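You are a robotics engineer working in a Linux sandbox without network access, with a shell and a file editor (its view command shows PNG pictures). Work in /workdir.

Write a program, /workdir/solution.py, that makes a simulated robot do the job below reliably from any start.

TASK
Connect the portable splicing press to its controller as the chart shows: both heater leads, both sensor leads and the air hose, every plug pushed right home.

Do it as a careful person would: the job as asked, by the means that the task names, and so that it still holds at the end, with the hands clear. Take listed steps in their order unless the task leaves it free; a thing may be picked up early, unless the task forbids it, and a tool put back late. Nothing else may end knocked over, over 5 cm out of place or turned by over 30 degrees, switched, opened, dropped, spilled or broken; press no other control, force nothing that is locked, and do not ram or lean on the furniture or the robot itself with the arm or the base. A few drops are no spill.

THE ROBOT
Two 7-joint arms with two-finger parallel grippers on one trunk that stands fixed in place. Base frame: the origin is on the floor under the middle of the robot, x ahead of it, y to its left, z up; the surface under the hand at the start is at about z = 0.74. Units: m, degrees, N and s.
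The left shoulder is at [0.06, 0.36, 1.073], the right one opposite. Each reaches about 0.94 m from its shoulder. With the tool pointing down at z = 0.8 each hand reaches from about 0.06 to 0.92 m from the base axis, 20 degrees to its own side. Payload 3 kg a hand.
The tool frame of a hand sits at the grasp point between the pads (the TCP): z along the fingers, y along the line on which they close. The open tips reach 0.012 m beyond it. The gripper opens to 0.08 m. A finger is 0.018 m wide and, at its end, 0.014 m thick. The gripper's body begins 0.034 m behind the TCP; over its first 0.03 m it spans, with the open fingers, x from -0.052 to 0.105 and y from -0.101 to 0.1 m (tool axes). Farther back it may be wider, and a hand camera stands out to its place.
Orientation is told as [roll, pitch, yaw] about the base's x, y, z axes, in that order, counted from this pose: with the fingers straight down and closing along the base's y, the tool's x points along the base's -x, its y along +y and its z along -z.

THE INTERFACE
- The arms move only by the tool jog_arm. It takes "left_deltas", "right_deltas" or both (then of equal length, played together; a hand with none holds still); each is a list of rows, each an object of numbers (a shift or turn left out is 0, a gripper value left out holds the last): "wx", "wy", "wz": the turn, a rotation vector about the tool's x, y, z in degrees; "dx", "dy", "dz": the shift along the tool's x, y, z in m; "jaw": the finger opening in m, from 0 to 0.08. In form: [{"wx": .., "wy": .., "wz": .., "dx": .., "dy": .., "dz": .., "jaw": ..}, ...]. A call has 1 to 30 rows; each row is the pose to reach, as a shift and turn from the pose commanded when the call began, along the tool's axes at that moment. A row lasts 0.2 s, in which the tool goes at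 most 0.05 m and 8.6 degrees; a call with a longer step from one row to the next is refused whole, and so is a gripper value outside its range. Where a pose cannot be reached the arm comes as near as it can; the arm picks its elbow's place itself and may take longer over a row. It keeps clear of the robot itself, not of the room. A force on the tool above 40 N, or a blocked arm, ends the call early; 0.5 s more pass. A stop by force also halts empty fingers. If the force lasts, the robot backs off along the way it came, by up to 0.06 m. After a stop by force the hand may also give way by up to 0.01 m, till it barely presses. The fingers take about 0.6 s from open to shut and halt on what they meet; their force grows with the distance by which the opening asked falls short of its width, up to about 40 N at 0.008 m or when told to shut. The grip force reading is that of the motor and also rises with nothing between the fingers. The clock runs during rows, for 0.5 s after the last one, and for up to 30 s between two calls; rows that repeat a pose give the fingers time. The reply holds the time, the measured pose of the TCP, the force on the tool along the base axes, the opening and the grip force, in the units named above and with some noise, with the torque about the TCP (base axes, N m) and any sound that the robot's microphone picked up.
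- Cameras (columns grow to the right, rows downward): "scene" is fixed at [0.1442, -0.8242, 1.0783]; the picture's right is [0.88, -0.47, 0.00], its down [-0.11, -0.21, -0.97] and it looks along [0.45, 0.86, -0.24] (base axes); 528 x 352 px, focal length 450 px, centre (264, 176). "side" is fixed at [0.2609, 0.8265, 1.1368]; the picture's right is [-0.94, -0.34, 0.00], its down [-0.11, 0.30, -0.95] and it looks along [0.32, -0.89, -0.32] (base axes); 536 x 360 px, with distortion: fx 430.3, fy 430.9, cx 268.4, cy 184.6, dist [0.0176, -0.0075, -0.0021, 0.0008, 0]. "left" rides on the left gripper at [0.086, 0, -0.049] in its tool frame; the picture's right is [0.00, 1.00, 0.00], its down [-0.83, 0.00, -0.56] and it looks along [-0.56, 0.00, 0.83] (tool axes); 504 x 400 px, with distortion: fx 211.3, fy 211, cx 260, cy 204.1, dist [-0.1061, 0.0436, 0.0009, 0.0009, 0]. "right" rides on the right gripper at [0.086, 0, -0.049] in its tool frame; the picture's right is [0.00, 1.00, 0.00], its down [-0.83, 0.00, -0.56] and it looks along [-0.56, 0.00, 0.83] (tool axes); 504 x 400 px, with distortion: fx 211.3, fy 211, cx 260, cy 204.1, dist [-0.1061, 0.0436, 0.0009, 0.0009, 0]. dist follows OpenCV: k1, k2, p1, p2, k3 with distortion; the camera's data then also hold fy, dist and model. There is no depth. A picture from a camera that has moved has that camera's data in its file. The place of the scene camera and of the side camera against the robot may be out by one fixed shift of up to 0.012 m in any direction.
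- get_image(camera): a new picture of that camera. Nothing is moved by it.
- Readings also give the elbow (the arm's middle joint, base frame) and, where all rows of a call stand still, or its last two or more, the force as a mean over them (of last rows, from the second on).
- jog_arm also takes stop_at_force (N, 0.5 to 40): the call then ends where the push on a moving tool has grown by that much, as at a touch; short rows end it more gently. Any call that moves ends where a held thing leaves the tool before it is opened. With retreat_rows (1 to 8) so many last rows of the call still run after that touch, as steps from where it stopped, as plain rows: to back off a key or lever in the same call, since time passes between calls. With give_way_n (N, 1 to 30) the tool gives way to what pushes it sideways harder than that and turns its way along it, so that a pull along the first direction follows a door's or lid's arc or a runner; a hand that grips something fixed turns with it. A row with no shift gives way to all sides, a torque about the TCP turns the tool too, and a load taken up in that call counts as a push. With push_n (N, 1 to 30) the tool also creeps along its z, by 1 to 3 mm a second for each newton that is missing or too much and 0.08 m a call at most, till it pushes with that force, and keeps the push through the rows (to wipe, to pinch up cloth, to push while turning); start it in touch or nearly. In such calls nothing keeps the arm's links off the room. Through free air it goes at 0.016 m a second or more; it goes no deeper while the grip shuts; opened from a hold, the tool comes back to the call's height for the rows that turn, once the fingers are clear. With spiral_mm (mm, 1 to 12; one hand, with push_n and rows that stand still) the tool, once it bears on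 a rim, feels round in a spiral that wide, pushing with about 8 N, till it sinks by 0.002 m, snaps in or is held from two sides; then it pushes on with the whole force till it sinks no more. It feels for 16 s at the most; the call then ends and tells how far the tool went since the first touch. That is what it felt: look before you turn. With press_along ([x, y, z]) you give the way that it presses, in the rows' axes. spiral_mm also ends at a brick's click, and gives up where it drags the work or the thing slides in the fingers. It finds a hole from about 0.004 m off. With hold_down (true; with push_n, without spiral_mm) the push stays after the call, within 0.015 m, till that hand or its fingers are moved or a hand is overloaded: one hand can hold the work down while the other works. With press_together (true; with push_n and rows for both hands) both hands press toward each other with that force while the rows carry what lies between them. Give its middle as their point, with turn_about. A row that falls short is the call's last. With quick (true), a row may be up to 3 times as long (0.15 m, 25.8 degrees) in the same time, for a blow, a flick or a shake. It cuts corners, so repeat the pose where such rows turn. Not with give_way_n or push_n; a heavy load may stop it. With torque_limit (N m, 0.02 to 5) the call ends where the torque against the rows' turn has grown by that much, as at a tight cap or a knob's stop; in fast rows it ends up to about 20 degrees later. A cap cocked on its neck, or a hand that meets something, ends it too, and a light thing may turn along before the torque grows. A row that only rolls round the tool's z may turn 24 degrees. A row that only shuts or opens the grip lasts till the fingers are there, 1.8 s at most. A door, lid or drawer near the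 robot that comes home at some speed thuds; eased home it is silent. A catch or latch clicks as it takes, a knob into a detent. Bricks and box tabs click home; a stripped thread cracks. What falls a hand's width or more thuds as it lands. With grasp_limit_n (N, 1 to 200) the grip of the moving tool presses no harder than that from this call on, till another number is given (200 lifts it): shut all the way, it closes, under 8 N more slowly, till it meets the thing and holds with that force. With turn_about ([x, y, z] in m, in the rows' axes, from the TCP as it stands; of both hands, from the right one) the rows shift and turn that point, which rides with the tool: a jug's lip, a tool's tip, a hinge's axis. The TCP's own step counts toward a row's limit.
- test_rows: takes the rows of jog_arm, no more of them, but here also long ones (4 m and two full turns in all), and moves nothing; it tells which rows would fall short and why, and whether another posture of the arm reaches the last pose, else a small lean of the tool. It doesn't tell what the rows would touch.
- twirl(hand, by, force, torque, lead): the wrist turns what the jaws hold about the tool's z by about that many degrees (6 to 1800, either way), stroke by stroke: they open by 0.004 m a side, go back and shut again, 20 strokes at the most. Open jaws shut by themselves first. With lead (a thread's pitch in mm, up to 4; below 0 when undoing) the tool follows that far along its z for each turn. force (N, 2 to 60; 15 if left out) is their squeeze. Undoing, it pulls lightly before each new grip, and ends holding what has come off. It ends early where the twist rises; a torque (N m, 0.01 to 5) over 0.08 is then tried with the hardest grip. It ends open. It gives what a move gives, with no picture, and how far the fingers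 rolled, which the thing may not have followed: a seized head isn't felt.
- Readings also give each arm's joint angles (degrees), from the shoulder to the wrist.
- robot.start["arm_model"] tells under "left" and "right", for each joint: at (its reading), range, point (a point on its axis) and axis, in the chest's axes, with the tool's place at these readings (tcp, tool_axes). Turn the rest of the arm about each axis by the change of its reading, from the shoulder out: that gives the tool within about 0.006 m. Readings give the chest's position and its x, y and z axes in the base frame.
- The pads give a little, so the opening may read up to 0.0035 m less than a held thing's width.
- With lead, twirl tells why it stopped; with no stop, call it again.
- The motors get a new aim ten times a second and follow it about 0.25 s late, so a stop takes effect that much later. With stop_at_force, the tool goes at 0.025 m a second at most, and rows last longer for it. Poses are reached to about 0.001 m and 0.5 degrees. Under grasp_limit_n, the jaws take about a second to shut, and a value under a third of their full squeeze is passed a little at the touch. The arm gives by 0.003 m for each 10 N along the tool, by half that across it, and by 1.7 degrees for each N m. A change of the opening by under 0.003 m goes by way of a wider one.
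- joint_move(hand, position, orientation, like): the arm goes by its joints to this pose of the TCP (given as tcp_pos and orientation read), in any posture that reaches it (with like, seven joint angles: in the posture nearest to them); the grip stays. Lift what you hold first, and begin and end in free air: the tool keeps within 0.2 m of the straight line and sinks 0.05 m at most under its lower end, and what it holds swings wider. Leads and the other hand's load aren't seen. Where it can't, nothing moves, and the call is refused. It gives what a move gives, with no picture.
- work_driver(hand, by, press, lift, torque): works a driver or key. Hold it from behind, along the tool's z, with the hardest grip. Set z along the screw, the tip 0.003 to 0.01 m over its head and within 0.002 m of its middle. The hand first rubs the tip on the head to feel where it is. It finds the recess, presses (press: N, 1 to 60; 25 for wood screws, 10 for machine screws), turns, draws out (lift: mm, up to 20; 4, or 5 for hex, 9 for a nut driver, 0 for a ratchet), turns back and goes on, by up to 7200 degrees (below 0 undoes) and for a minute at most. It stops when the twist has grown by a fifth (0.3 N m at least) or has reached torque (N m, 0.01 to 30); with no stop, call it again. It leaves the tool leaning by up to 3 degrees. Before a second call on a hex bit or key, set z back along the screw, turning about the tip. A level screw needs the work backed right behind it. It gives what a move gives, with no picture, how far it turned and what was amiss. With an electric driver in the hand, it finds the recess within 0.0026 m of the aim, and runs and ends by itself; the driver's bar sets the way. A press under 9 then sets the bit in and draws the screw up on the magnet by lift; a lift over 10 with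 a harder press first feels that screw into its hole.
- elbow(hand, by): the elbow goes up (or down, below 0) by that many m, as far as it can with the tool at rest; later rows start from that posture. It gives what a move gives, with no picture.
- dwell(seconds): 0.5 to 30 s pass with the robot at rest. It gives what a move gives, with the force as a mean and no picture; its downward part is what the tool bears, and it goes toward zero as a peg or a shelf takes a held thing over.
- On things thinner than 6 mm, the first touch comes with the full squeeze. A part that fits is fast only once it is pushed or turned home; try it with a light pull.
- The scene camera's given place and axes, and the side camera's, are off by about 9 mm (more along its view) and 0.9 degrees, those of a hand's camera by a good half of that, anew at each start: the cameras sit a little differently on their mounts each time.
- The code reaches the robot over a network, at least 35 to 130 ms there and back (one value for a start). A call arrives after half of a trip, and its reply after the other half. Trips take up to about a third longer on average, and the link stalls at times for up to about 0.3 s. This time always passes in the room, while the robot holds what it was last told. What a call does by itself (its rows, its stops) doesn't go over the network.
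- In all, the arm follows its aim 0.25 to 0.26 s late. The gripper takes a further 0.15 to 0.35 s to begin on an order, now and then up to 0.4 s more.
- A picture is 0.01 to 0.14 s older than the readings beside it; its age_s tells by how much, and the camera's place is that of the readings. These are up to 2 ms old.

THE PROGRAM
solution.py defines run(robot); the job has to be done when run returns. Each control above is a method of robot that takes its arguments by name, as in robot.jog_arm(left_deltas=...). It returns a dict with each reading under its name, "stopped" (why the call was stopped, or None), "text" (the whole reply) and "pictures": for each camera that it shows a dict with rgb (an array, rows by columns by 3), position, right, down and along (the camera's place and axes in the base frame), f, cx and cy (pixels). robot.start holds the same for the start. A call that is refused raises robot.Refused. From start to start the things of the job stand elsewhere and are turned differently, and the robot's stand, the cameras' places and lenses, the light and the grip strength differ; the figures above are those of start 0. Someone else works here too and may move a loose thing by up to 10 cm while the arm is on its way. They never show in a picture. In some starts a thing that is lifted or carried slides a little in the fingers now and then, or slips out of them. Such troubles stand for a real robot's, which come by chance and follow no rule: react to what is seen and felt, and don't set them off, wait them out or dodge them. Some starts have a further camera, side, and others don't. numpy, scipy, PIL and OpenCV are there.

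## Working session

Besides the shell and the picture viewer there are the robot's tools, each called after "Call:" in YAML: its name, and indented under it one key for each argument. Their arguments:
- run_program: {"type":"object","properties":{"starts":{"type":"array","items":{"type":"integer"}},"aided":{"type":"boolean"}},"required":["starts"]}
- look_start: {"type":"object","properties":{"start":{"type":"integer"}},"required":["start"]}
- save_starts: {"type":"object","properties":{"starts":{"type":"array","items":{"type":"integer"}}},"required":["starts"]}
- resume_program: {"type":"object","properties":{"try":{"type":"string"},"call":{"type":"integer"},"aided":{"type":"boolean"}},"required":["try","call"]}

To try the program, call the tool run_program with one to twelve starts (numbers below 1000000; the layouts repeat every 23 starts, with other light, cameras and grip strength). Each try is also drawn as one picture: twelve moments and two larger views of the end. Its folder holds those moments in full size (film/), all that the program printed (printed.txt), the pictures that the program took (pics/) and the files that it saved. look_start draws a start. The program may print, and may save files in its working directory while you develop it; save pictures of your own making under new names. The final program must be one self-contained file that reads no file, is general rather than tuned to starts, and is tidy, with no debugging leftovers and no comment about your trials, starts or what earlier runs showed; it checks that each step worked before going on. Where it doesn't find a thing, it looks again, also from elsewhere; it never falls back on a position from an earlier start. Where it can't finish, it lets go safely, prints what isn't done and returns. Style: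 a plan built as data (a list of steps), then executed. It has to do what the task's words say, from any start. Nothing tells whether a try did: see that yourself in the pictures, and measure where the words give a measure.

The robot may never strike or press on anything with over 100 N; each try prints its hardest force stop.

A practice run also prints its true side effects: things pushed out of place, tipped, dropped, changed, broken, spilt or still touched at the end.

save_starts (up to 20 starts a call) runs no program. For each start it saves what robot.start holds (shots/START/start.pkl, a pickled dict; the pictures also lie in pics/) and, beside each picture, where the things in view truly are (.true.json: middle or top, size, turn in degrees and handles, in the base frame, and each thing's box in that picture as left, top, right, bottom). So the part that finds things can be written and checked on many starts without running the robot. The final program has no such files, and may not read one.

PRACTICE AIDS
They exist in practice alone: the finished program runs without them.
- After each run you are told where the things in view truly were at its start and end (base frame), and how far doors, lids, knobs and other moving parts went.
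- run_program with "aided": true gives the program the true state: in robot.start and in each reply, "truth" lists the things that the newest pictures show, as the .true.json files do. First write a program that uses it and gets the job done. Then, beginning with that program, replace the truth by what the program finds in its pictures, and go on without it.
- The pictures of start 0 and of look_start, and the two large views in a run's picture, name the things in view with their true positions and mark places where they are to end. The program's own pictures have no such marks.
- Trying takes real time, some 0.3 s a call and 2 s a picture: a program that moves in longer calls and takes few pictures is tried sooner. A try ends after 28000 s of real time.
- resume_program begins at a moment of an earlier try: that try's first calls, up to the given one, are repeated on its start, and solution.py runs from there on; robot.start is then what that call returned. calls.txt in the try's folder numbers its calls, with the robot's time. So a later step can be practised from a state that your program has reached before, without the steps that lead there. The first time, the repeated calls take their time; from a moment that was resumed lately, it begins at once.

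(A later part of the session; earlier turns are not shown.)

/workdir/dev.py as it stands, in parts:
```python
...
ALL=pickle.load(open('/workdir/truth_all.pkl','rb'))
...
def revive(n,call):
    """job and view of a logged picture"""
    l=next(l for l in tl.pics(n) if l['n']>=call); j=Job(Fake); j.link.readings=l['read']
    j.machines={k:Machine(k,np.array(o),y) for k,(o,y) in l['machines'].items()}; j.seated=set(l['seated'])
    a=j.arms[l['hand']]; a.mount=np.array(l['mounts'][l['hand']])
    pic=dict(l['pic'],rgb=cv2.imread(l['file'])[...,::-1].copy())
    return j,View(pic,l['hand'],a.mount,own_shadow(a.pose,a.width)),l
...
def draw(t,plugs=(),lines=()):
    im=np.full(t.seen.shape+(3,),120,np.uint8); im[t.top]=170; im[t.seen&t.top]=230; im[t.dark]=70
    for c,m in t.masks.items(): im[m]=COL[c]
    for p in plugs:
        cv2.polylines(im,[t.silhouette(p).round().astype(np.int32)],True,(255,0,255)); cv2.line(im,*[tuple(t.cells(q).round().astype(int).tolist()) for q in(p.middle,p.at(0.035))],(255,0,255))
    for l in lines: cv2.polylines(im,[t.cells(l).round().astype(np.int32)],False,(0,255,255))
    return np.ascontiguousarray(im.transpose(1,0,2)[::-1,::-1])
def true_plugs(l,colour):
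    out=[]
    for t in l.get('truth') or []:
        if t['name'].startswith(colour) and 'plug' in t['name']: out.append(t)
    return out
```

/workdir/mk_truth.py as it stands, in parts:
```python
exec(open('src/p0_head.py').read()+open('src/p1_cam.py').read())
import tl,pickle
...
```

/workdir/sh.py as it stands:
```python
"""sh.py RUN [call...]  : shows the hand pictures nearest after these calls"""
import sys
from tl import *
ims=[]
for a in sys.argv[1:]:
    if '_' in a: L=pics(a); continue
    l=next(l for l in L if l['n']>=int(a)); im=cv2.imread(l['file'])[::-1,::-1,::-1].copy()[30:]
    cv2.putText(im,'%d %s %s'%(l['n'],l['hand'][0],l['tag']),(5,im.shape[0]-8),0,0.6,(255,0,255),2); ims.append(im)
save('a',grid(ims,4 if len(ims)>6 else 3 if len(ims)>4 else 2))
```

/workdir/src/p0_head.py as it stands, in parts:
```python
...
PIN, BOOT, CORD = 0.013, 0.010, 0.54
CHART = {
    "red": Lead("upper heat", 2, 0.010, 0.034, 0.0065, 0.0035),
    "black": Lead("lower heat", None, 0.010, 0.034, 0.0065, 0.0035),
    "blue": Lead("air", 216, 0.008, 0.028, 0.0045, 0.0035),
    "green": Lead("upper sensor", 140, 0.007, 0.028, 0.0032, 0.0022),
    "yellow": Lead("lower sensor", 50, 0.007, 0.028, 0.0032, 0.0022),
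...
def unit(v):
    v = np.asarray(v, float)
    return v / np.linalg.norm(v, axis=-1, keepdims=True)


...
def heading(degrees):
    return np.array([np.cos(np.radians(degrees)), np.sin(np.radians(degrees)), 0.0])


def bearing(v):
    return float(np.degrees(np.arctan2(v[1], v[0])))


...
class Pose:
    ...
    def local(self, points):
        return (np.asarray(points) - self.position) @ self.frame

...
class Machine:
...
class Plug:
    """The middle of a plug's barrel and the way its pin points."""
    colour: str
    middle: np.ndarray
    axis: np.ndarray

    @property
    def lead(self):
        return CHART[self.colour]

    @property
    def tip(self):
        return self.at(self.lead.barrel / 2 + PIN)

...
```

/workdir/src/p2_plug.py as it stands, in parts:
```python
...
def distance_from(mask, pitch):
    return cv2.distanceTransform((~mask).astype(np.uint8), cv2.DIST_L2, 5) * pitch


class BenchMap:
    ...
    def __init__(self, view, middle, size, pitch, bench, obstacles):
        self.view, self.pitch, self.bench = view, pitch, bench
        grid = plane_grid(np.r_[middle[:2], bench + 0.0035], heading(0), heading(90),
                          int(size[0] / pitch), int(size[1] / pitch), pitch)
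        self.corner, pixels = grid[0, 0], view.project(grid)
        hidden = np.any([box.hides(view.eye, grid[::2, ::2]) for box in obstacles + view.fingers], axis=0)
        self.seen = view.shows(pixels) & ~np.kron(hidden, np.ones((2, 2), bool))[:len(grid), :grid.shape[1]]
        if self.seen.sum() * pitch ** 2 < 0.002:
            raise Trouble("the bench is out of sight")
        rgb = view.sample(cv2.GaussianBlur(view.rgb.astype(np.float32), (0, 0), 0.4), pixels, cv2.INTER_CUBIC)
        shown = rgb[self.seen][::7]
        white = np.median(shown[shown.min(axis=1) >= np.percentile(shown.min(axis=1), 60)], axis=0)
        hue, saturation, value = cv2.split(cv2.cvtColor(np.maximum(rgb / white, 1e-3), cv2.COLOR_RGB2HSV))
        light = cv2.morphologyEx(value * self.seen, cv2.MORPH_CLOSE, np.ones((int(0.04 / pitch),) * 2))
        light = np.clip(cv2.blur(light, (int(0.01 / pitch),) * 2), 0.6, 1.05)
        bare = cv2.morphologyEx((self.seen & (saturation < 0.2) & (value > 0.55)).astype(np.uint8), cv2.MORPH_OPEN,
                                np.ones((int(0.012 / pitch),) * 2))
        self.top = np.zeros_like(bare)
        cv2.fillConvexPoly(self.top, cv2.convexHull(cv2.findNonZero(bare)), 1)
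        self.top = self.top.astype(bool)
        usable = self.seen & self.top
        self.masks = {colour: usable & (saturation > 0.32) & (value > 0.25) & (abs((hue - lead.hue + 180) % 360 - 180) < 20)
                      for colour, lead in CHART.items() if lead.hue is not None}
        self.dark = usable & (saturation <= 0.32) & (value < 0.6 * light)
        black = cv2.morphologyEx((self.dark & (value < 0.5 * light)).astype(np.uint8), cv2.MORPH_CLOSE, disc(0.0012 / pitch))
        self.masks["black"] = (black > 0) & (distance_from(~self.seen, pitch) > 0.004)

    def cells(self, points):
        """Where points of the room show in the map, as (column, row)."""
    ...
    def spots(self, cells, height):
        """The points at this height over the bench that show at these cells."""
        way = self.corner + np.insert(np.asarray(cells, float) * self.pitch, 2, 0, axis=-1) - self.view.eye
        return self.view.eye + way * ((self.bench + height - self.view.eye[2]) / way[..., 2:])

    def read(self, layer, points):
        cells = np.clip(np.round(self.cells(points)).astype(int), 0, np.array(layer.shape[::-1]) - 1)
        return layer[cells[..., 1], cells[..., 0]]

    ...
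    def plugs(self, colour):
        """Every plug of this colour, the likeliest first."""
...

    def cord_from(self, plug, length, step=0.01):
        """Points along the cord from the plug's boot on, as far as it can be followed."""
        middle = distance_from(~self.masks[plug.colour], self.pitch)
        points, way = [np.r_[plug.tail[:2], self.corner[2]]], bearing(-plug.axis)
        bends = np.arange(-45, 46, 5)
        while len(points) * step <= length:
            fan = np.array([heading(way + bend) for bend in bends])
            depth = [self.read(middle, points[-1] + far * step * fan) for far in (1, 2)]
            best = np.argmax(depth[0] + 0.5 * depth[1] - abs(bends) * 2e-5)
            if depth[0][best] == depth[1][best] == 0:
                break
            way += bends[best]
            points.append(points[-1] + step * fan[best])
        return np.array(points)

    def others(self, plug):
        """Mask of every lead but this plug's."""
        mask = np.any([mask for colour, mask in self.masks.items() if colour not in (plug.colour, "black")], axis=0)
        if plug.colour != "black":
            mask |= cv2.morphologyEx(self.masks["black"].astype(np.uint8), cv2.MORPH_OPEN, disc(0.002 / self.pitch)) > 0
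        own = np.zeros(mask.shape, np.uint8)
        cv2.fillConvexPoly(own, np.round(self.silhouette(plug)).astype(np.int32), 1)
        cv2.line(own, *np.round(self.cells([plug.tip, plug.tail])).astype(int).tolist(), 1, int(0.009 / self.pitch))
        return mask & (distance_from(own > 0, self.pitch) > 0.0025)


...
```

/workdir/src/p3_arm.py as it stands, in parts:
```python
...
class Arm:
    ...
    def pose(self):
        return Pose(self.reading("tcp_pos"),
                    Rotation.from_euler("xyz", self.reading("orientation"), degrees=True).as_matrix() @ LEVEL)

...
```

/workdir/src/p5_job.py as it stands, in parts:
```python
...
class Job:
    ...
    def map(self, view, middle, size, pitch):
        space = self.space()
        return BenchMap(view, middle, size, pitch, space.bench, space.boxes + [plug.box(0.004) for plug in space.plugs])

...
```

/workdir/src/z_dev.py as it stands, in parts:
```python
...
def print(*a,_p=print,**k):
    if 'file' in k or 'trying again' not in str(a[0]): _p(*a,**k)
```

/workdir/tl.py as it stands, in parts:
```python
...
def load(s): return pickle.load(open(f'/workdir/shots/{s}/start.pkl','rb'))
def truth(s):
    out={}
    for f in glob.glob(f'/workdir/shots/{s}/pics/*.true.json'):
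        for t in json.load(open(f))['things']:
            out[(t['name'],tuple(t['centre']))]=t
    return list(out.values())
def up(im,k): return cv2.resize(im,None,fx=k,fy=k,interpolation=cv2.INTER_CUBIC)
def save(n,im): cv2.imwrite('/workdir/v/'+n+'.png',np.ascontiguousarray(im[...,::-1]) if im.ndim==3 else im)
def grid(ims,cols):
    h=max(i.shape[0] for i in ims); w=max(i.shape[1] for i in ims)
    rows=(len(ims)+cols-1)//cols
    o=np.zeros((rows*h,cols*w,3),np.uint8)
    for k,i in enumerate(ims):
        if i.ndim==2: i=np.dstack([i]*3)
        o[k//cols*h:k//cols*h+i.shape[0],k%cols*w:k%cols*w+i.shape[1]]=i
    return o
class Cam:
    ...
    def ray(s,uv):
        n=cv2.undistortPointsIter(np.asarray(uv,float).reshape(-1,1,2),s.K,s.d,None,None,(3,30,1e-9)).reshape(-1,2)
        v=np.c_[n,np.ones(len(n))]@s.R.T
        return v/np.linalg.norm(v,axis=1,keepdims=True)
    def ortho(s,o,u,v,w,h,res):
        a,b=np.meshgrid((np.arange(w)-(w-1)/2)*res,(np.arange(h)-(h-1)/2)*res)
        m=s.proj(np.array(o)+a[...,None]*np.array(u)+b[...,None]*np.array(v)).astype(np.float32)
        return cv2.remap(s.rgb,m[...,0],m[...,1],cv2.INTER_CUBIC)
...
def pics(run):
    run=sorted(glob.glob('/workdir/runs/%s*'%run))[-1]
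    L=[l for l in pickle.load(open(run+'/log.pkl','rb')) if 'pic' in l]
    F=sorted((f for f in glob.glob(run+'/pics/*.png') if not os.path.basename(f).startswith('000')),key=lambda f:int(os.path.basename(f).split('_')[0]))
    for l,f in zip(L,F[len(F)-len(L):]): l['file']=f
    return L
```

```bash
cd /workdir && python - <<'E'
from dev import *
for run in ('012_start28',):
    for l in tl.pics(run):
        T=true_plugs(l,'black')
        print(l['n'],l['tag'],[(np.round(t['centre'],3).tolist(),t['tilt']) for t in T])
E
python sh.py 012_start28 24 49 65 76 012_start25 24 28
```

```text
2  [([0.504, 0.439, 0.75], 90), ([0.503, -0.154, 0.75], 90)]
4  [([0.504, 0.439, 0.75], 90), ([0.503, -0.154, 0.75], 90)]
6  [([0.504, 0.439, 0.75], 90), ([0.503, -0.154, 0.75], 90)]
8  [([0.504, 0.439, 0.75], 90), ([0.503, -0.154, 0.75], 90)]
10  [([0.504, 0.439, 0.75], 90), ([0.503, -0.154, 0.75], 90)]
12  [([0.504, 0.439, 0.75], 90), ([0.503, -0.154, 0.75], 90)]
14  [([0.504, 0.439, 0.75], 90), ([0.503, -0.154, 0.75], 90)]
16  [([0.504, 0.439, 0.75], 90), ([0.503, -0.154, 0.75], 90)]
18  [([0.504, 0.439, 0.75], 90), ([0.503, -0.154, 0.75], 90)]
20  [([0.504, 0.439, 0.75], 90), ([0.503, -0.154, 0.75], 90)]
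23 over [([0.504, 0.439, 0.75], 90), ([0.503, -0.154, 0.75], 90)]
26 close yellow [([0.504, 0.439, 0.75], 90), ([0.503, -0.154, 0.75], 90)]
29 close yellow [([0.504, 0.439, 0.75], 90), ([0.503, -0.154, 0.75], 90)]
38 lifted yellow [([0.497, 0.436, 0.754], 73), ([0.5, -0.152, 0.75], 90)]
45 mouth yellow [([0.692, 0.23, 0.755], 69), ([0.501, -0.21, 0.75], 90)]
50 over [([0.684, 0.269, 0.75], 90), ([0.504, -0.215, 0.75], 90)]
53 close green [([0.684, 0.269, 0.75], 90), ([0.504, -0.215, 0.75], 90)]
56 close green [([0.684, 0.269, 0.75], 90), ([0.504, -0.215, 0.75], 90)]
65 lifted green [([0.684, 0.269, 0.75], 90), ([0.503, -0.215, 0.75], 90)]
71 mouth green [([0.684, 0.269, 0.75], 90), ([0.504, -0.215, 0.75], 90)]
76 over [([0.684, 0.269, 0.75], 90), ([0.503, -0.216, 0.75], 90)]
78 over [([0.684, 0.269, 0.75], 90), ([0.503, -0.216, 0.75], 90)]
80 over [([0.684, 0.269, 0.75], 90), ([0.503, -0.216, 0.75], 90)]
82 over [([0.684, 0.269, 0.75], 90), ([0.503, -0.216, 0.75], 90)]
84 over [([0.684, 0.269, 0.75], 90), ([0.503, -0.216, 0.75], 90)]
88 over [([0.684, 0.269, 0.75], 90), ([0.503, -0.216, 0.75], 90)]
90 over [([0.684, 0.269, 0.75], 90), ([0.503, -0.216, 0.75], 90)]
92 over [([0.684, 0.269, 0.75], 90), ([0.503, -0.216, 0.75], 90)]
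94 over [([0.684, 0.269, 0.75], 90), ([0.503, -0.216, 0.75], 90)]
96 over [([0.684, 0.269, 0.75], 90), ([0.503, -0.216, 0.75], 90)]
100 over [([0.684, 0.269, 0.75], 90), ([0.503, -0.216, 0.75], 90)]
102 over [([0.684, 0.269, 0.75], 90), ([0.503, -0.216, 0.75], 90)]
104 over [([0.684, 0.269, 0.75], 90), ([0.503, -0.216, 0.75], 90)]
106 over [([0.684, 0.269, 0.75], 90), ([0.503, -0.216, 0.75], 90)]
108 over [([0.684, 0.269, 0.75], 90), ([0.503, -0.216, 0.75], 90)]
112 over [([0.684, 0.269, 0.75], 90), ([0.503, -0.216, 0.75], 90)]
114 over [([0.684, 0.269, 0.75], 90), ([0.503, -0.216, 0.75], 90)]
116 over [([0.684, 0.269, 0.75], 90), ([0.503, -0.216, 0.75], 90)]
118 over [([0.684, 0.269, 0.75], 90), ([0.503, -0.216, 0.75], 90)]
120 over [([0.684, 0.269, 0.75], 90), ([0.503, -0.216, 0.75], 90)]
124 over [([0.684, 0.269, 0.75], 90), ([0.503, -0.216, 0.75], 90)]
126 over [([0.684, 0.269, 0.75], 90), ([0.503, -0.216, 0.75], 90)]
128 over [([0.684, 0.269, 0.75], 90), ([0.503, -0.216, 0.75], 90)]
130 over [([0.684, 0.269, 0.75], 90), ([0.503, -0.216, 0.75], 90)]
132 over [([0.684, 0.269, 0.75], 90), ([0.503, -0.216, 0.75], 90)]
136 over [([0.684, 0.269, 0.75], 90), ([0.503, -0.216, 0.75], 90)]
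138 over [([0.684, 0.269, 0.75], 90), ([0.503, -0.216, 0.75], 90)]
140 over [([0.684, 0.269, 0.75], 90), ([0.503, -0.216, 0.75], 90)]
142 over [([0.684, 0.269, 0.75], 90), ([0.503, -0.216, 0.75], 90)]
144 over [([0.684, 0.269, 0.75], 90), ([0.503, -0.216, 0.75], 90)]
148 over [([0.684, 0.269, 0.75], 90), ([0.503, -0.216, 0.75], 90)]
150 over [([0.684, 0.269, 0.75], 90), ([0.503, -0.216, 0.75], 90)]
152 over [([0.684, 0.269, 0.75], 90), ([0.503, -0.216, 0.75], 90)]
154 over [([0.684, 0.269, 0.75], 90), ([0.503, -0.216, 0.75], 90)]
156 over [([0.684, 0.269, 0.75], 90), ([0.503, -0.216, 0.75], 90)]
160 over [([0.684, 0.269, 0.75], 90), ([0.503, -0.216, 0.75], 90)]
162 over [([0.684, 0.269, 0.75], 90), ([0.503, -0.216, 0.75], 90)]
164 over [([0.684, 0.269, 0.75], 90), ([0.503, -0.216, 0.75], 90)]
166 over [([0.684, 0.269, 0.75], 90), ([0.503, -0.216, 0.75], 90)]
168 over [([0.684, 0.269, 0.75], 90), ([0.503, -0.216, 0.75], 90)]
172 over [([0.684, 0.269, 0.75], 90), ([0.503, -0.216, 0.75], 90)]
174 over [([0.684, 0.269, 0.75], 90), ([0.503, -0.216, 0.75], 90)]
176 over [([0.684, 0.269, 0.75], 90), ([0.503, -0.216, 0.75], 90)]
178 over [([0.684, 0.269, 0.75], 90), ([0.503, -0.216, 0.75], 90)]
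180 over [([0.684, 0.269, 0.75], 90), ([0.503, -0.216, 0.75], 90)]
184 over [([0.684, 0.269, 0.75], 90), ([0.503, -0.216, 0.75], 90)]
186 over [([0.684, 0.269, 0.75], 90), ([0.503, -0.216, 0.75], 90)]
188 over [([0.684, 0.269, 0.75], 90), ([0.503, -0.216, 0.75], 90)]
190 over [([0.684, 0.269, 0.75], 90), ([0.503, -0.216, 0.75], 90)]
192 over [([0.684, 0.269, 0.75], 90), ([0.503, -0.216, 0.75], 90)]
```

View /workdir/v/a.png

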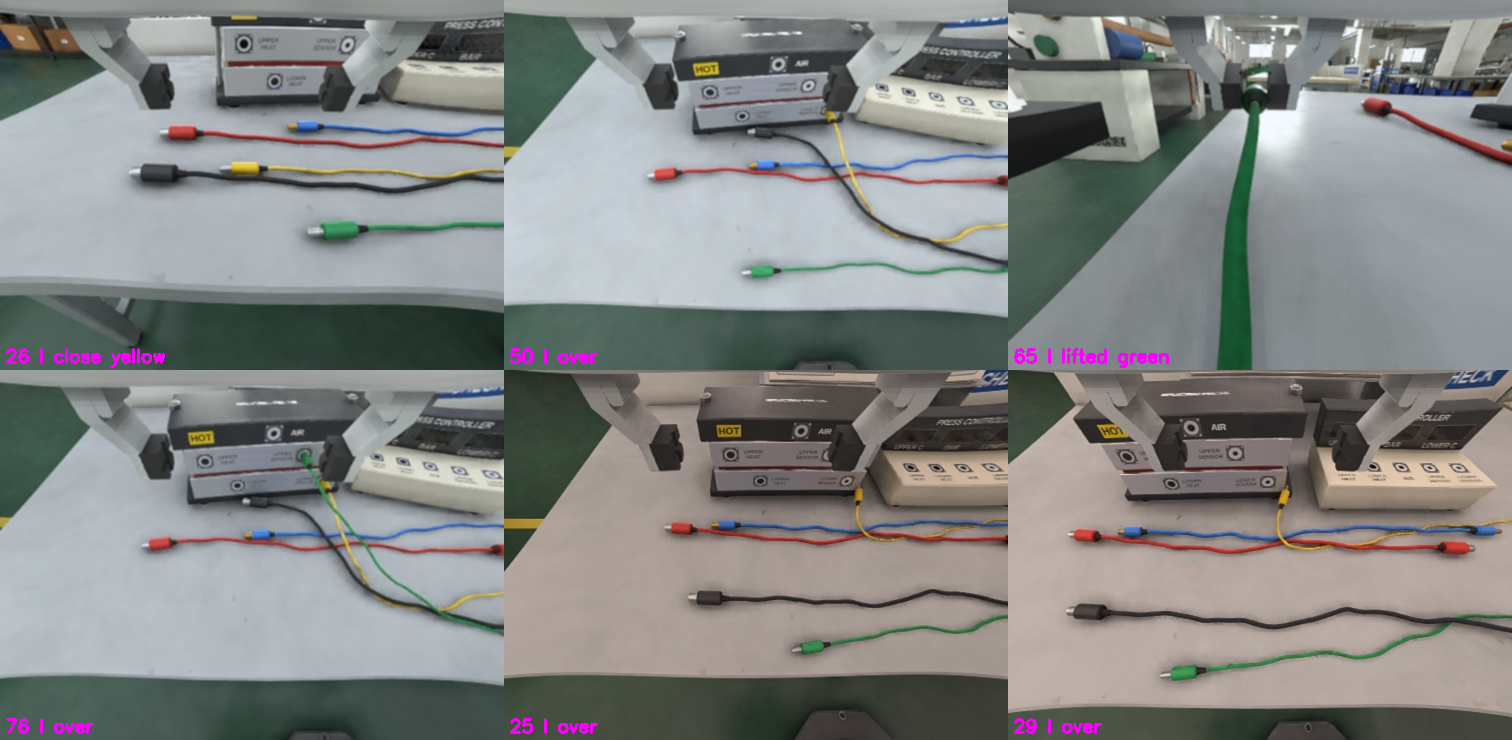

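```bash
cd /workdir && ls runs | tr '\n' ' '; ls shots | tr '\n' ' '; ls src; python - <<'E'
from dev import *
print(type(ALL), list(ALL)[:3])
for k in (3,15,16,22):
    print(k,[(t['name'][:18],np.round(t['centre'],3).tolist(),np.round(t.get('size',0),3).tolist(),t.get('turn')) for t in ALL[k] if t['name'].startswith('blue') or 'contr' in t['name'].lower() and 'sock' not in t['name'] or 'chart' in t['name']][:6])
E
```

```text
003_start0 004_start10 005_start0 006_start0 007_start0 008_start15 009_start23 009_start24 009_start25 010_start26 010_start28 010_start30 010_start32 010_start36 010_start38 010_start39 010_start41 010_start43 011_start10 011_start24 011_start28 011_start30 012_start10 012_start23 012_start25 012_start28 012_start30 012_start36 0 1 10 11 12 13 14 15 16 17 18 19 2 20 21 22 3 4 5 6 7 8 9 base.py
e1.py
e2.py
e3.py
e4.py
e5.py
e6.py
p0_head.py
p1_cam.py
p2_plug.py
p3_arm.py
p4_plan.py
p5_job.py
x_collect.py
z_dev.py
<class 'dict'> [0, 1, 2]Traceback (most recent call last):
  File "<stdin>", line 4, in <module>
KeyError: 'name'
```

```bash
cd /workdir && python - <<'E'
from dev import *
print(str(ALL[3])[:900])
print(tl.truth(3)[0])
print(sorted({t['name'] for t in tl.truth(3)}))
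ims=[]
for s in (3,15,16):
    S=tl.load(s)
    print(s,list(S['pictures']))
    c=tl.Cam(S['pictures']['right'])
    ims.append(c.ortho([0.64,0.0,0.745],[0,-1,0],[-1,0,0],750,330,0.001))
    c=tl.Cam(S['pictures']['scene'])
    ims.append(c.ortho([0.64,0.0,0.745],[0,-1,0],[-1,0,0],750,330,0.001))
tl.save('a',tl.grid(ims,2))
E
```

```text
({'press': (array([0.7275, 0.1741, 0.74  ]), -2.0), 'controller': (array([ 0.7276, -0.1451,  0.74  ]), np.float64(5.089303583703567))}, {'red': [(array([0.653, 0.376, 0.75 ]), array([0.1521, 0.9884, 0.    ])), (array([ 0.564, -0.21 ,  0.75 ]), array([-0.1521, -0.9884,  0.    ]))], 'black': [(array([0.578, 0.371, 0.75 ]), array([0.1521, 0.9884, 0.    ])), (array([ 0.502, -0.217,  0.75 ]), array([-0.1465, -0.9892,  0.    ]))], 'blue': [(array([0.69 , 0.181, 0.748]), array([-0.2124,  0.9772,  0.    ])), (array([ 0.82 , -0.391,  0.748]), array([ 0.2124, -0.9772,  0.    ]))], 'green': [(array([0.495, 0.316, 0.747]), array([0.0866, 0.9962, 0.    ])), (array([ 0.436, -0.268,  0.747]), array([-0.0866, -0.9962,  0.    ]))], 'yellow': [(array([0.659, 0.112, 0.747]), array([ 0.8754,  0.4815, -0.0438])), (array([ 0.437, -0.393,  0.747]), array([-0.1713, -0.9852,  0.    ]))]})
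{'name': 'red heater lead', 'centre': [0.609, 0.083, 0.744], 'corners': [[0.649, 0.35, 0.75], [0.649, 0.35, 0.75], [0.568, -0.184, 0.75], [0.568, -0.184, 0.75]], 'top_z': 0.751, 'box': [56, 140, 330, 184]}
['black heater lead', 'black heater plug', 'blue air hose', 'blue air plug', 'green sensor lead', 'green sensor plug', 'portable splicing press', 'red heater lead', 'red heater plug', 'yellow sensor lead', 'yellow sensor plug']
3 ['scene', 'right', 'left', 'side']
15 ['scene', 'right', 'left', 'side']
16 ['scene', 'right', 'left', 'side']
```

View /workdir/v/a.png

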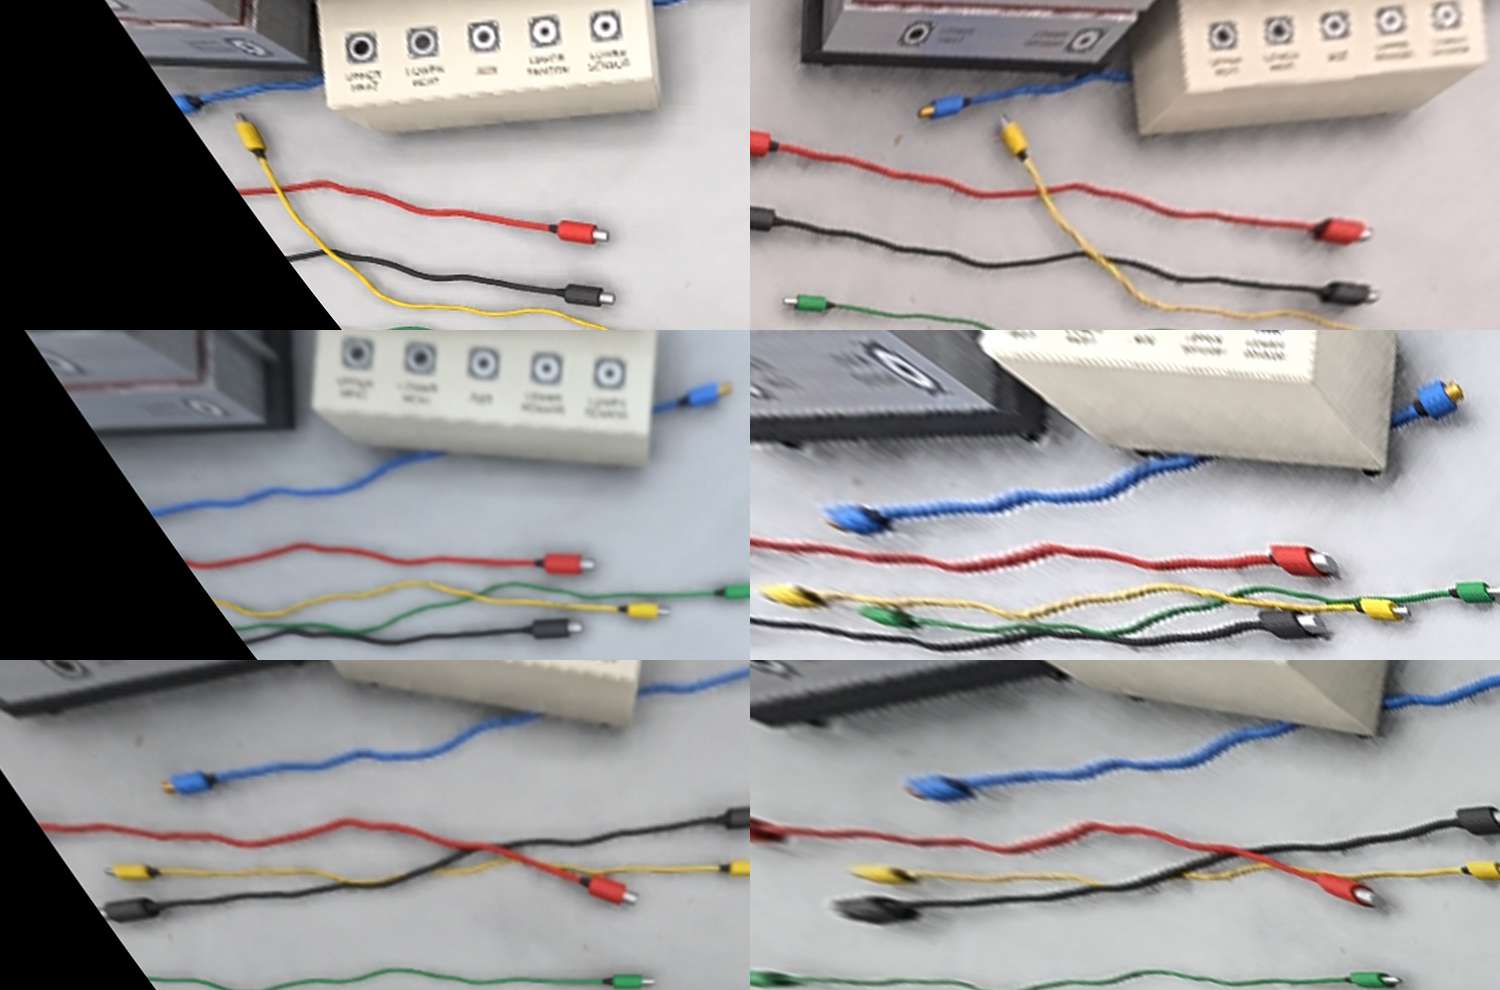

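```bash
cd /workdir && cat src/e6.py | head -50; python - <<'E'
from dev import *
ims=[]
for s in (3,15,16):
    S=tl.load(s)
    ims.append(tl.up(S['pictures']['scene']['rgb'][20:260,100:500],1.8))
    ims.append(tl.up(S['pictures']['side']['rgb'][20:260,50:450],1.8))
tl.save('a',tl.grid(ims,2))
E
```

```text
def extra(r): 
    return [l for l in r['text'].split('\n') if not l.startswith(('left_','right_','chest','time','left joints','right joints'))]
def run(robot):
    b=Bot(robot); h='right'
    try:
        c=np.array([0.736,-0.326,0.7557]); pin=unit([0.2,-1,0]); R=grasp(pin,Z,-18,1)
        pl,Rl=look_pose([0.5,-0.05,0.86],[0.72,-0.22,0.74],[0,0,1])
        b.move('left',[0.45,0.15,1.05]); b.move('left',pl,Rl); b.say('watch','left'); b.snap('left','0')
        b.move(h,c+Z*0.2-np.array([0.1,0,0]),R,jaw=0.04); b.say('over',h); b.snap(h,'over')
        b.move(h,c+Z*0.1,R); b.move(h,c+Z*0.02,R,stop_at_force=10); b.move(h,c,R,stop_at_force=10); b.say('down',h); b.snap(h,'down')
        b.call('jog_arm',right_deltas=[{'jaw':0.0}]*2); b.say('shut',h)
        b.move(h,c+np.array([0,-0.02,0.005]),R,stop_at_force=10); b.say('out',h)
        for k in range(1,5):
            b.move(h,c+np.array([-0.05*k,-0.02,0.005]),R,stop_at_force=10); b.say('drag',h); b.snap('left','drag')
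        b.call('jog_arm',right_deltas=[{'jaw':0.04}]*2)
        a,A=b.pose(h); b.move(h,a+Z*0.2)
        y=np.radians(-4.6); n=np.array([np.cos(y),np.sin(y),0]); l=np.cross(Z,n)
        g=np.array([0.719,-0.136,0.858])+n*0.073-l*0.11; R=frame(-Z,-l)
        b.move(h,g+Z*0.08,R,jaw=0.08); b.snap(h,'grip'); b.snap('left','grip')
        b.move(h,g,R,stop_at_force=10); b.say('down',h); b.snap(h,'grip')
        b.call('jog_arm',right_deltas=[{'jaw':0.0}]*2); b.say('shut',h)
        for k in range(7):
            b.call('jog_arm',right_deltas=[{'dz':-0.005}]*3); b.say('lift',h); print(b.last['right_moment'],extra(b.last))
            if b.last['stopped']: break
        b.snap('left','lifted'); b.snap(h,'lifted')
        b.move(h,g,R,step=0.005); b.say('set',h)
        b.call('jog_arm',right_deltas=[{'jaw':0.08}]*2); b.move(h,g+Z*0.08,R); b.snap('left','end')
    finally:
        b.dump()
```

View /workdir/v/a.png

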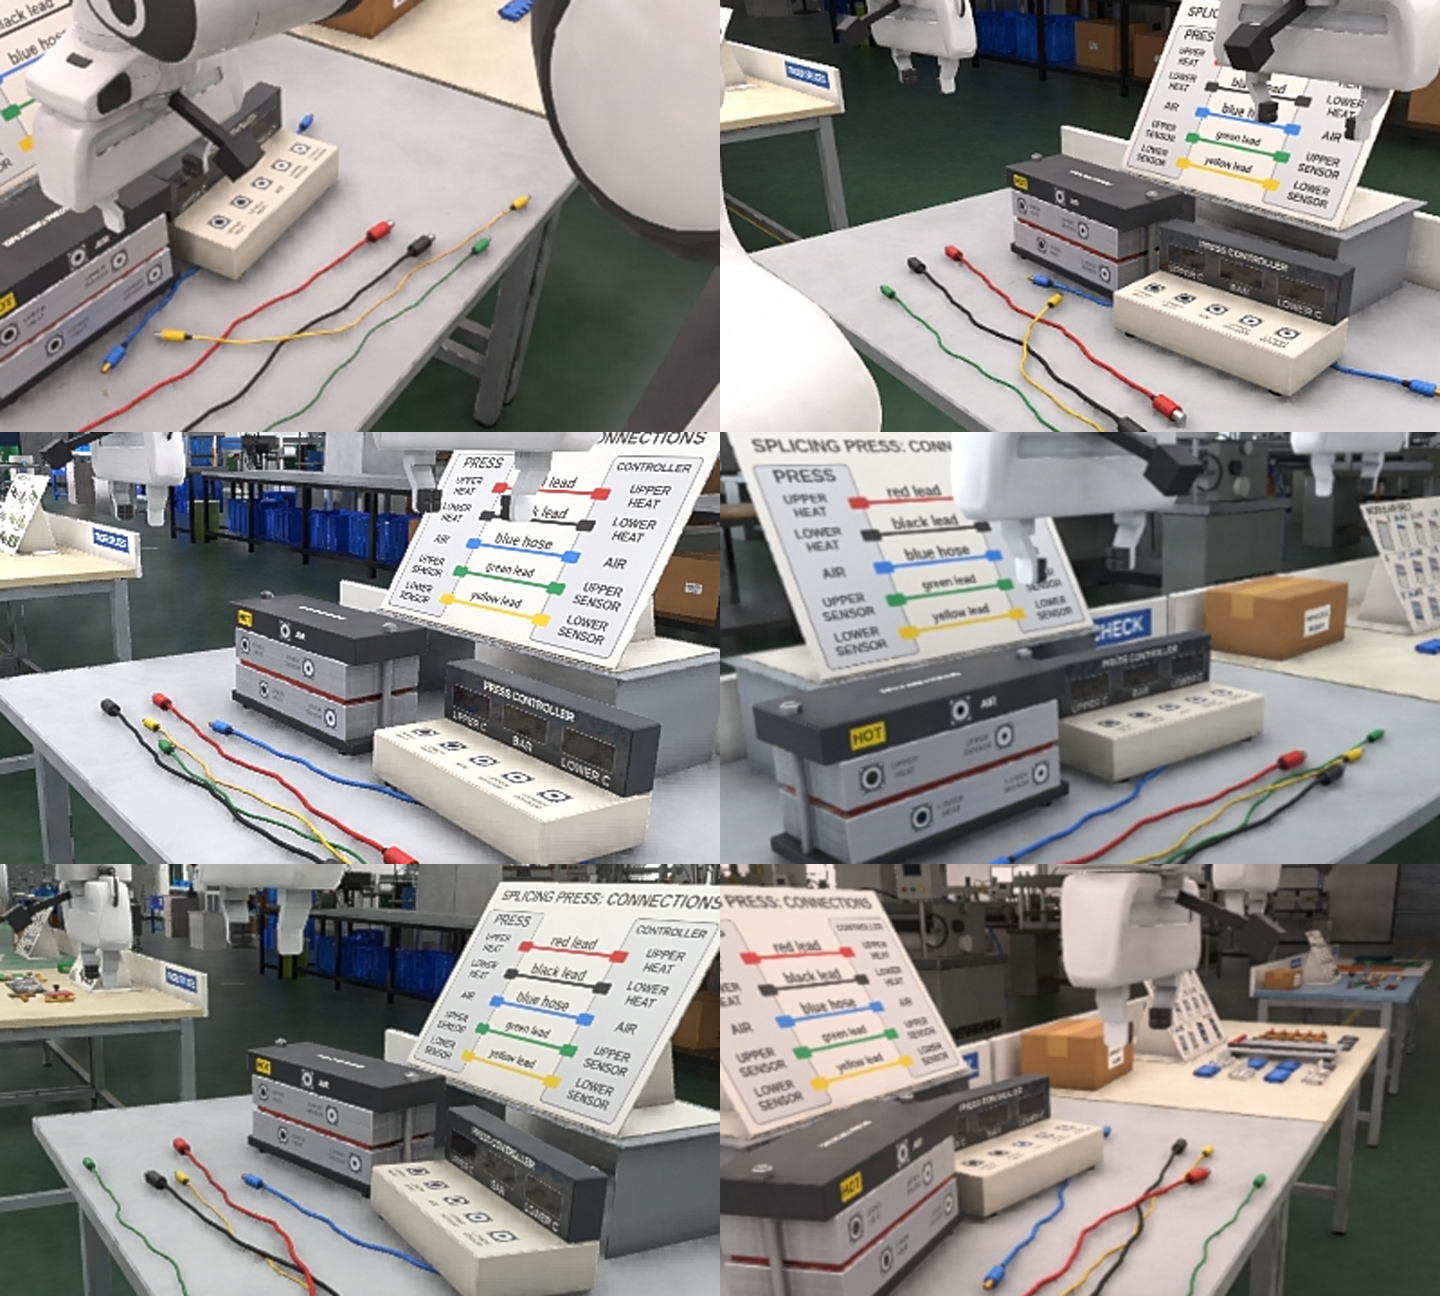

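```bash
cd /workdir && python - <<'E'
from dev import *
def px(x,y,row,side): return ((x-720*side)/1.8+(50 if side else 100),(y-432*row)/1.8+20)
def tri(c,p,d,q):
    A=np.c_[c.ray([p])[0],-d.ray([q])[0]]; t=np.linalg.lstsq(A,d.o-c.o,rcond=None)[0]; return c.o+t[0]*A[:,0], d.o-t[1]*A[:,1]
def onz(c,p,z): r=c.ray([p])[0]; return c.o+r*(z-c.o[2])/r[2]
for s,row,a,b,br,pl in ((15,1,(378,612),(815,678),(618,670),(606,681)),(16,2,(407,1068),None,(640,1130),(612,1152))):
    S=tl.load(s); c=tl.Cam(S['pictures']['scene']); d=tl.Cam(S['pictures']['side'])
    if b: r=tri(c,px(*a,row,0),d,px(*b,row,1)); print(r); z=r[0][2]
    M=ALL[s][0]; m=Machine('controller',*M['controller']); print(M)
    for p in (a,br,pl): w=onz(c,px(*p,row,0),z); print(w,m.pose.local(w))
print('plinth foot',m.pose.local(onz(c,px(607,1258,2,0),0.74)))
S=tl.load(3); d=tl.Cam(S['pictures']['side']); m=Machine('controller',*ALL[3][0]['controller'])
for p in ((1122,168),(1343,228),(1325,238)): w=onz(d,px(*p,0,1),z); print(w,m.pose.local(w))
E
```

```text
(array([0.8859, 0.27  , 0.8767]), array([0.8896, 0.2704, 0.89  ]))
{'press': (array([0.6965, 0.2189, 0.74  ]), 2.0), 'controller': (array([ 0.7193, -0.1358,  0.74  ]), np.float64(-4.600571568473406))}
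[0.8859 0.27   0.8767] [0.1335 0.4178 0.1367]
[ 0.9044 -0.1441  0.8767] [0.1852 0.0066 0.1367]
[ 0.855  -0.1671  0.8767] [ 0.1378 -0.0204  0.1367]
{'press': (array([0.7588, 0.1844, 0.74  ]), 12.0), 'controller': (array([ 0.7939, -0.125 ,  0.74  ]), np.float64(-10.009563274746316))}
[0.9382 0.2063 0.8767] [0.0846 0.3513 0.1367]
[ 0.9914 -0.1924  0.8767] [ 0.2062 -0.032   0.1367]
[ 0.9014 -0.2406  0.8767] [ 0.126  -0.0952  0.1367]
plinth foot [ 0.1585 -0.0638  0.    ]
[0.9208 0.233  0.8767] [0.226  0.3594 0.1367]
[ 0.9306 -0.1957  0.8767] [ 0.1977 -0.0684  0.1367]
[ 0.8791 -0.201   0.8767] [ 0.146  -0.0691  0.1367]
```

```bash
cd /workdir && cp -r src src_v12 && python - <<'E'
import re
p='src/p0_head.py'; s=open(p).read()
s=s.replace('''    """The middle of a plug's barrel and the way its pin points."""
    colour: str
    middle: np.ndarray
    axis: np.ndarray
''','''    """The middle of a plug's barrel and the way its pin points; one not seen is inferred from its cord."""
    colour: str
    middle: np.ndarray
    axis: np.ndarray
    seen: bool = True
''')
open(p,'w').write(s)
p='src/p2_plug.py'; s=open(p).read()
a=s.index('    def cord_from'); b=s.index('    def others')
s=s[:a]+'''    def trace(self, colour, start, way, length, step=0.01):
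        """Points along a cord from start on, setting out on this bearing, as far as it can be followed."""
        points, bends = [np.r_[start[:2], self.corner[2]]], np.arange(-45, 46, 5)
        while len(points) * step <= length:
            fan = np.array([heading(way + bend) for bend in bends])
            depth = [self.read(self.depths[colour], points[-1] + far * step * fan) for far in (1, 2)]
            best = np.argmax(depth[0] + 0.5 * depth[1] - abs(bends) * 2e-5)
            if depth[0][best] == depth[1][best] == 0:
                break
            way += bends[best]
            points.append(points[-1] + step * fan[best])
        return np.array(points)

    def cord_from(self, plug, length):
        return self.trace(plug.colour, plug.tail, bearing(-plug.axis), length)

    def inferred_plugs(self, colour):
        """A plug at each place where this colour's cord thickens or goes out of sight, other than under a lead."""
        lead, depth, found = CHART[colour], self.depths[colour], []
        covers = distance_from(np.any([self.masks[other] for other in CHART if other not in (colour, "black")], axis=0), self.pitch)
        cells = np.argwhere((depth > 0.5 * lead.cord_radius) & (depth < lead.cord_radius + 0.0015))[:, ::-1]
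        unvisited = self.spots(cells, 0.0035)
        while len(unvisited):
            patch = unvisited[np.linalg.norm(unvisited - unvisited[len(unvisited) // 2], axis=1) < 0.008]
            way = bearing(np.linalg.svd(patch - patch.mean(axis=0), full_matrices=False)[2][0])
            halves = [self.trace(colour, patch.mean(axis=0), way + back, CORD) for back in (0, 180)]
            halves = [half[:1 + np.argmax(np.r_[self.read(depth, half[1:]) > lead.cord_radius + 0.0025, True])] for half in halves]
            line = np.vstack([halves[1][::-1], halves[0][1:]])
            unvisited = unvisited[np.linalg.norm(unvisited[:, None] - line, axis=2).min(axis=1) > 0.016]
            for run in (line, line[::-1]) if len(line) > 5 else ():
                axis = unit(run[-1] - run[-3])
                if self.read(covers, run[-1] + np.outer([0.005, 0.012], axis)).min() > 0.003:
                    middle = np.r_[run[-1, :2], self.bench + lead.radius] + axis * (BOOT + lead.barrel / 2)
                    found.append(Plug(colour, middle, axis, False))
        return found

'''+s[b:]
s=s.replace('''(distance_from(~self.seen, pitch) > 0.004)
''','''(distance_from(~self.seen, pitch) > 0.004)
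        self.depths = {colour: distance_from(~mask, pitch) for colour, mask in self.masks.items()}
''')
open(p,'w').write(s)
E
cat > t_inf.py <<'E'
from dev import *
import sys
ims=[]
for a in sys.argv[1:]:
    if '_' in a: run=a; continue
    n,c=a.split(':'); j,v,l=revive(run,int(n)); t0=time.time()
    top=j.map(v,v.eye+[0.19,0,0],(0.56,0.72),0.001); P=top.inferred_plugs(c); print(run,l['n'],c,'%.2f'%(time.time()-t0),[(p.middle[:2].round(3).tolist(),round(bearing(p.axis))) for p in P])
    ims.append(draw(top,P+top.plugs(c),[top.cord_from(p,0.2) for p in P])[100:])
tl.save('a',tl.grid(ims,2))
E
python t_inf.py 012_start28 76:black 80:black 012_start25 25:yellow 29:yellow
```

```text
012_start28 76 black 0.31 [([0.681, 0.317], 92), ([0.678, 0.32], 96), ([0.456, -0.074], -109)]
012_start28 80 black 0.28 [([0.69, 0.267], 78), ([0.493, -0.193], -74), ([0.495, -0.196], -73), ([0.691, 0.314], 77)]
012_start25 25 yellow 0.25 [([0.664, 0.134], -10), ([0.562, -0.55], -90)]
012_start25 29 yellow 0.23 [([0.661, 0.136], -19), ([0.594, -0.689], -90)]
```

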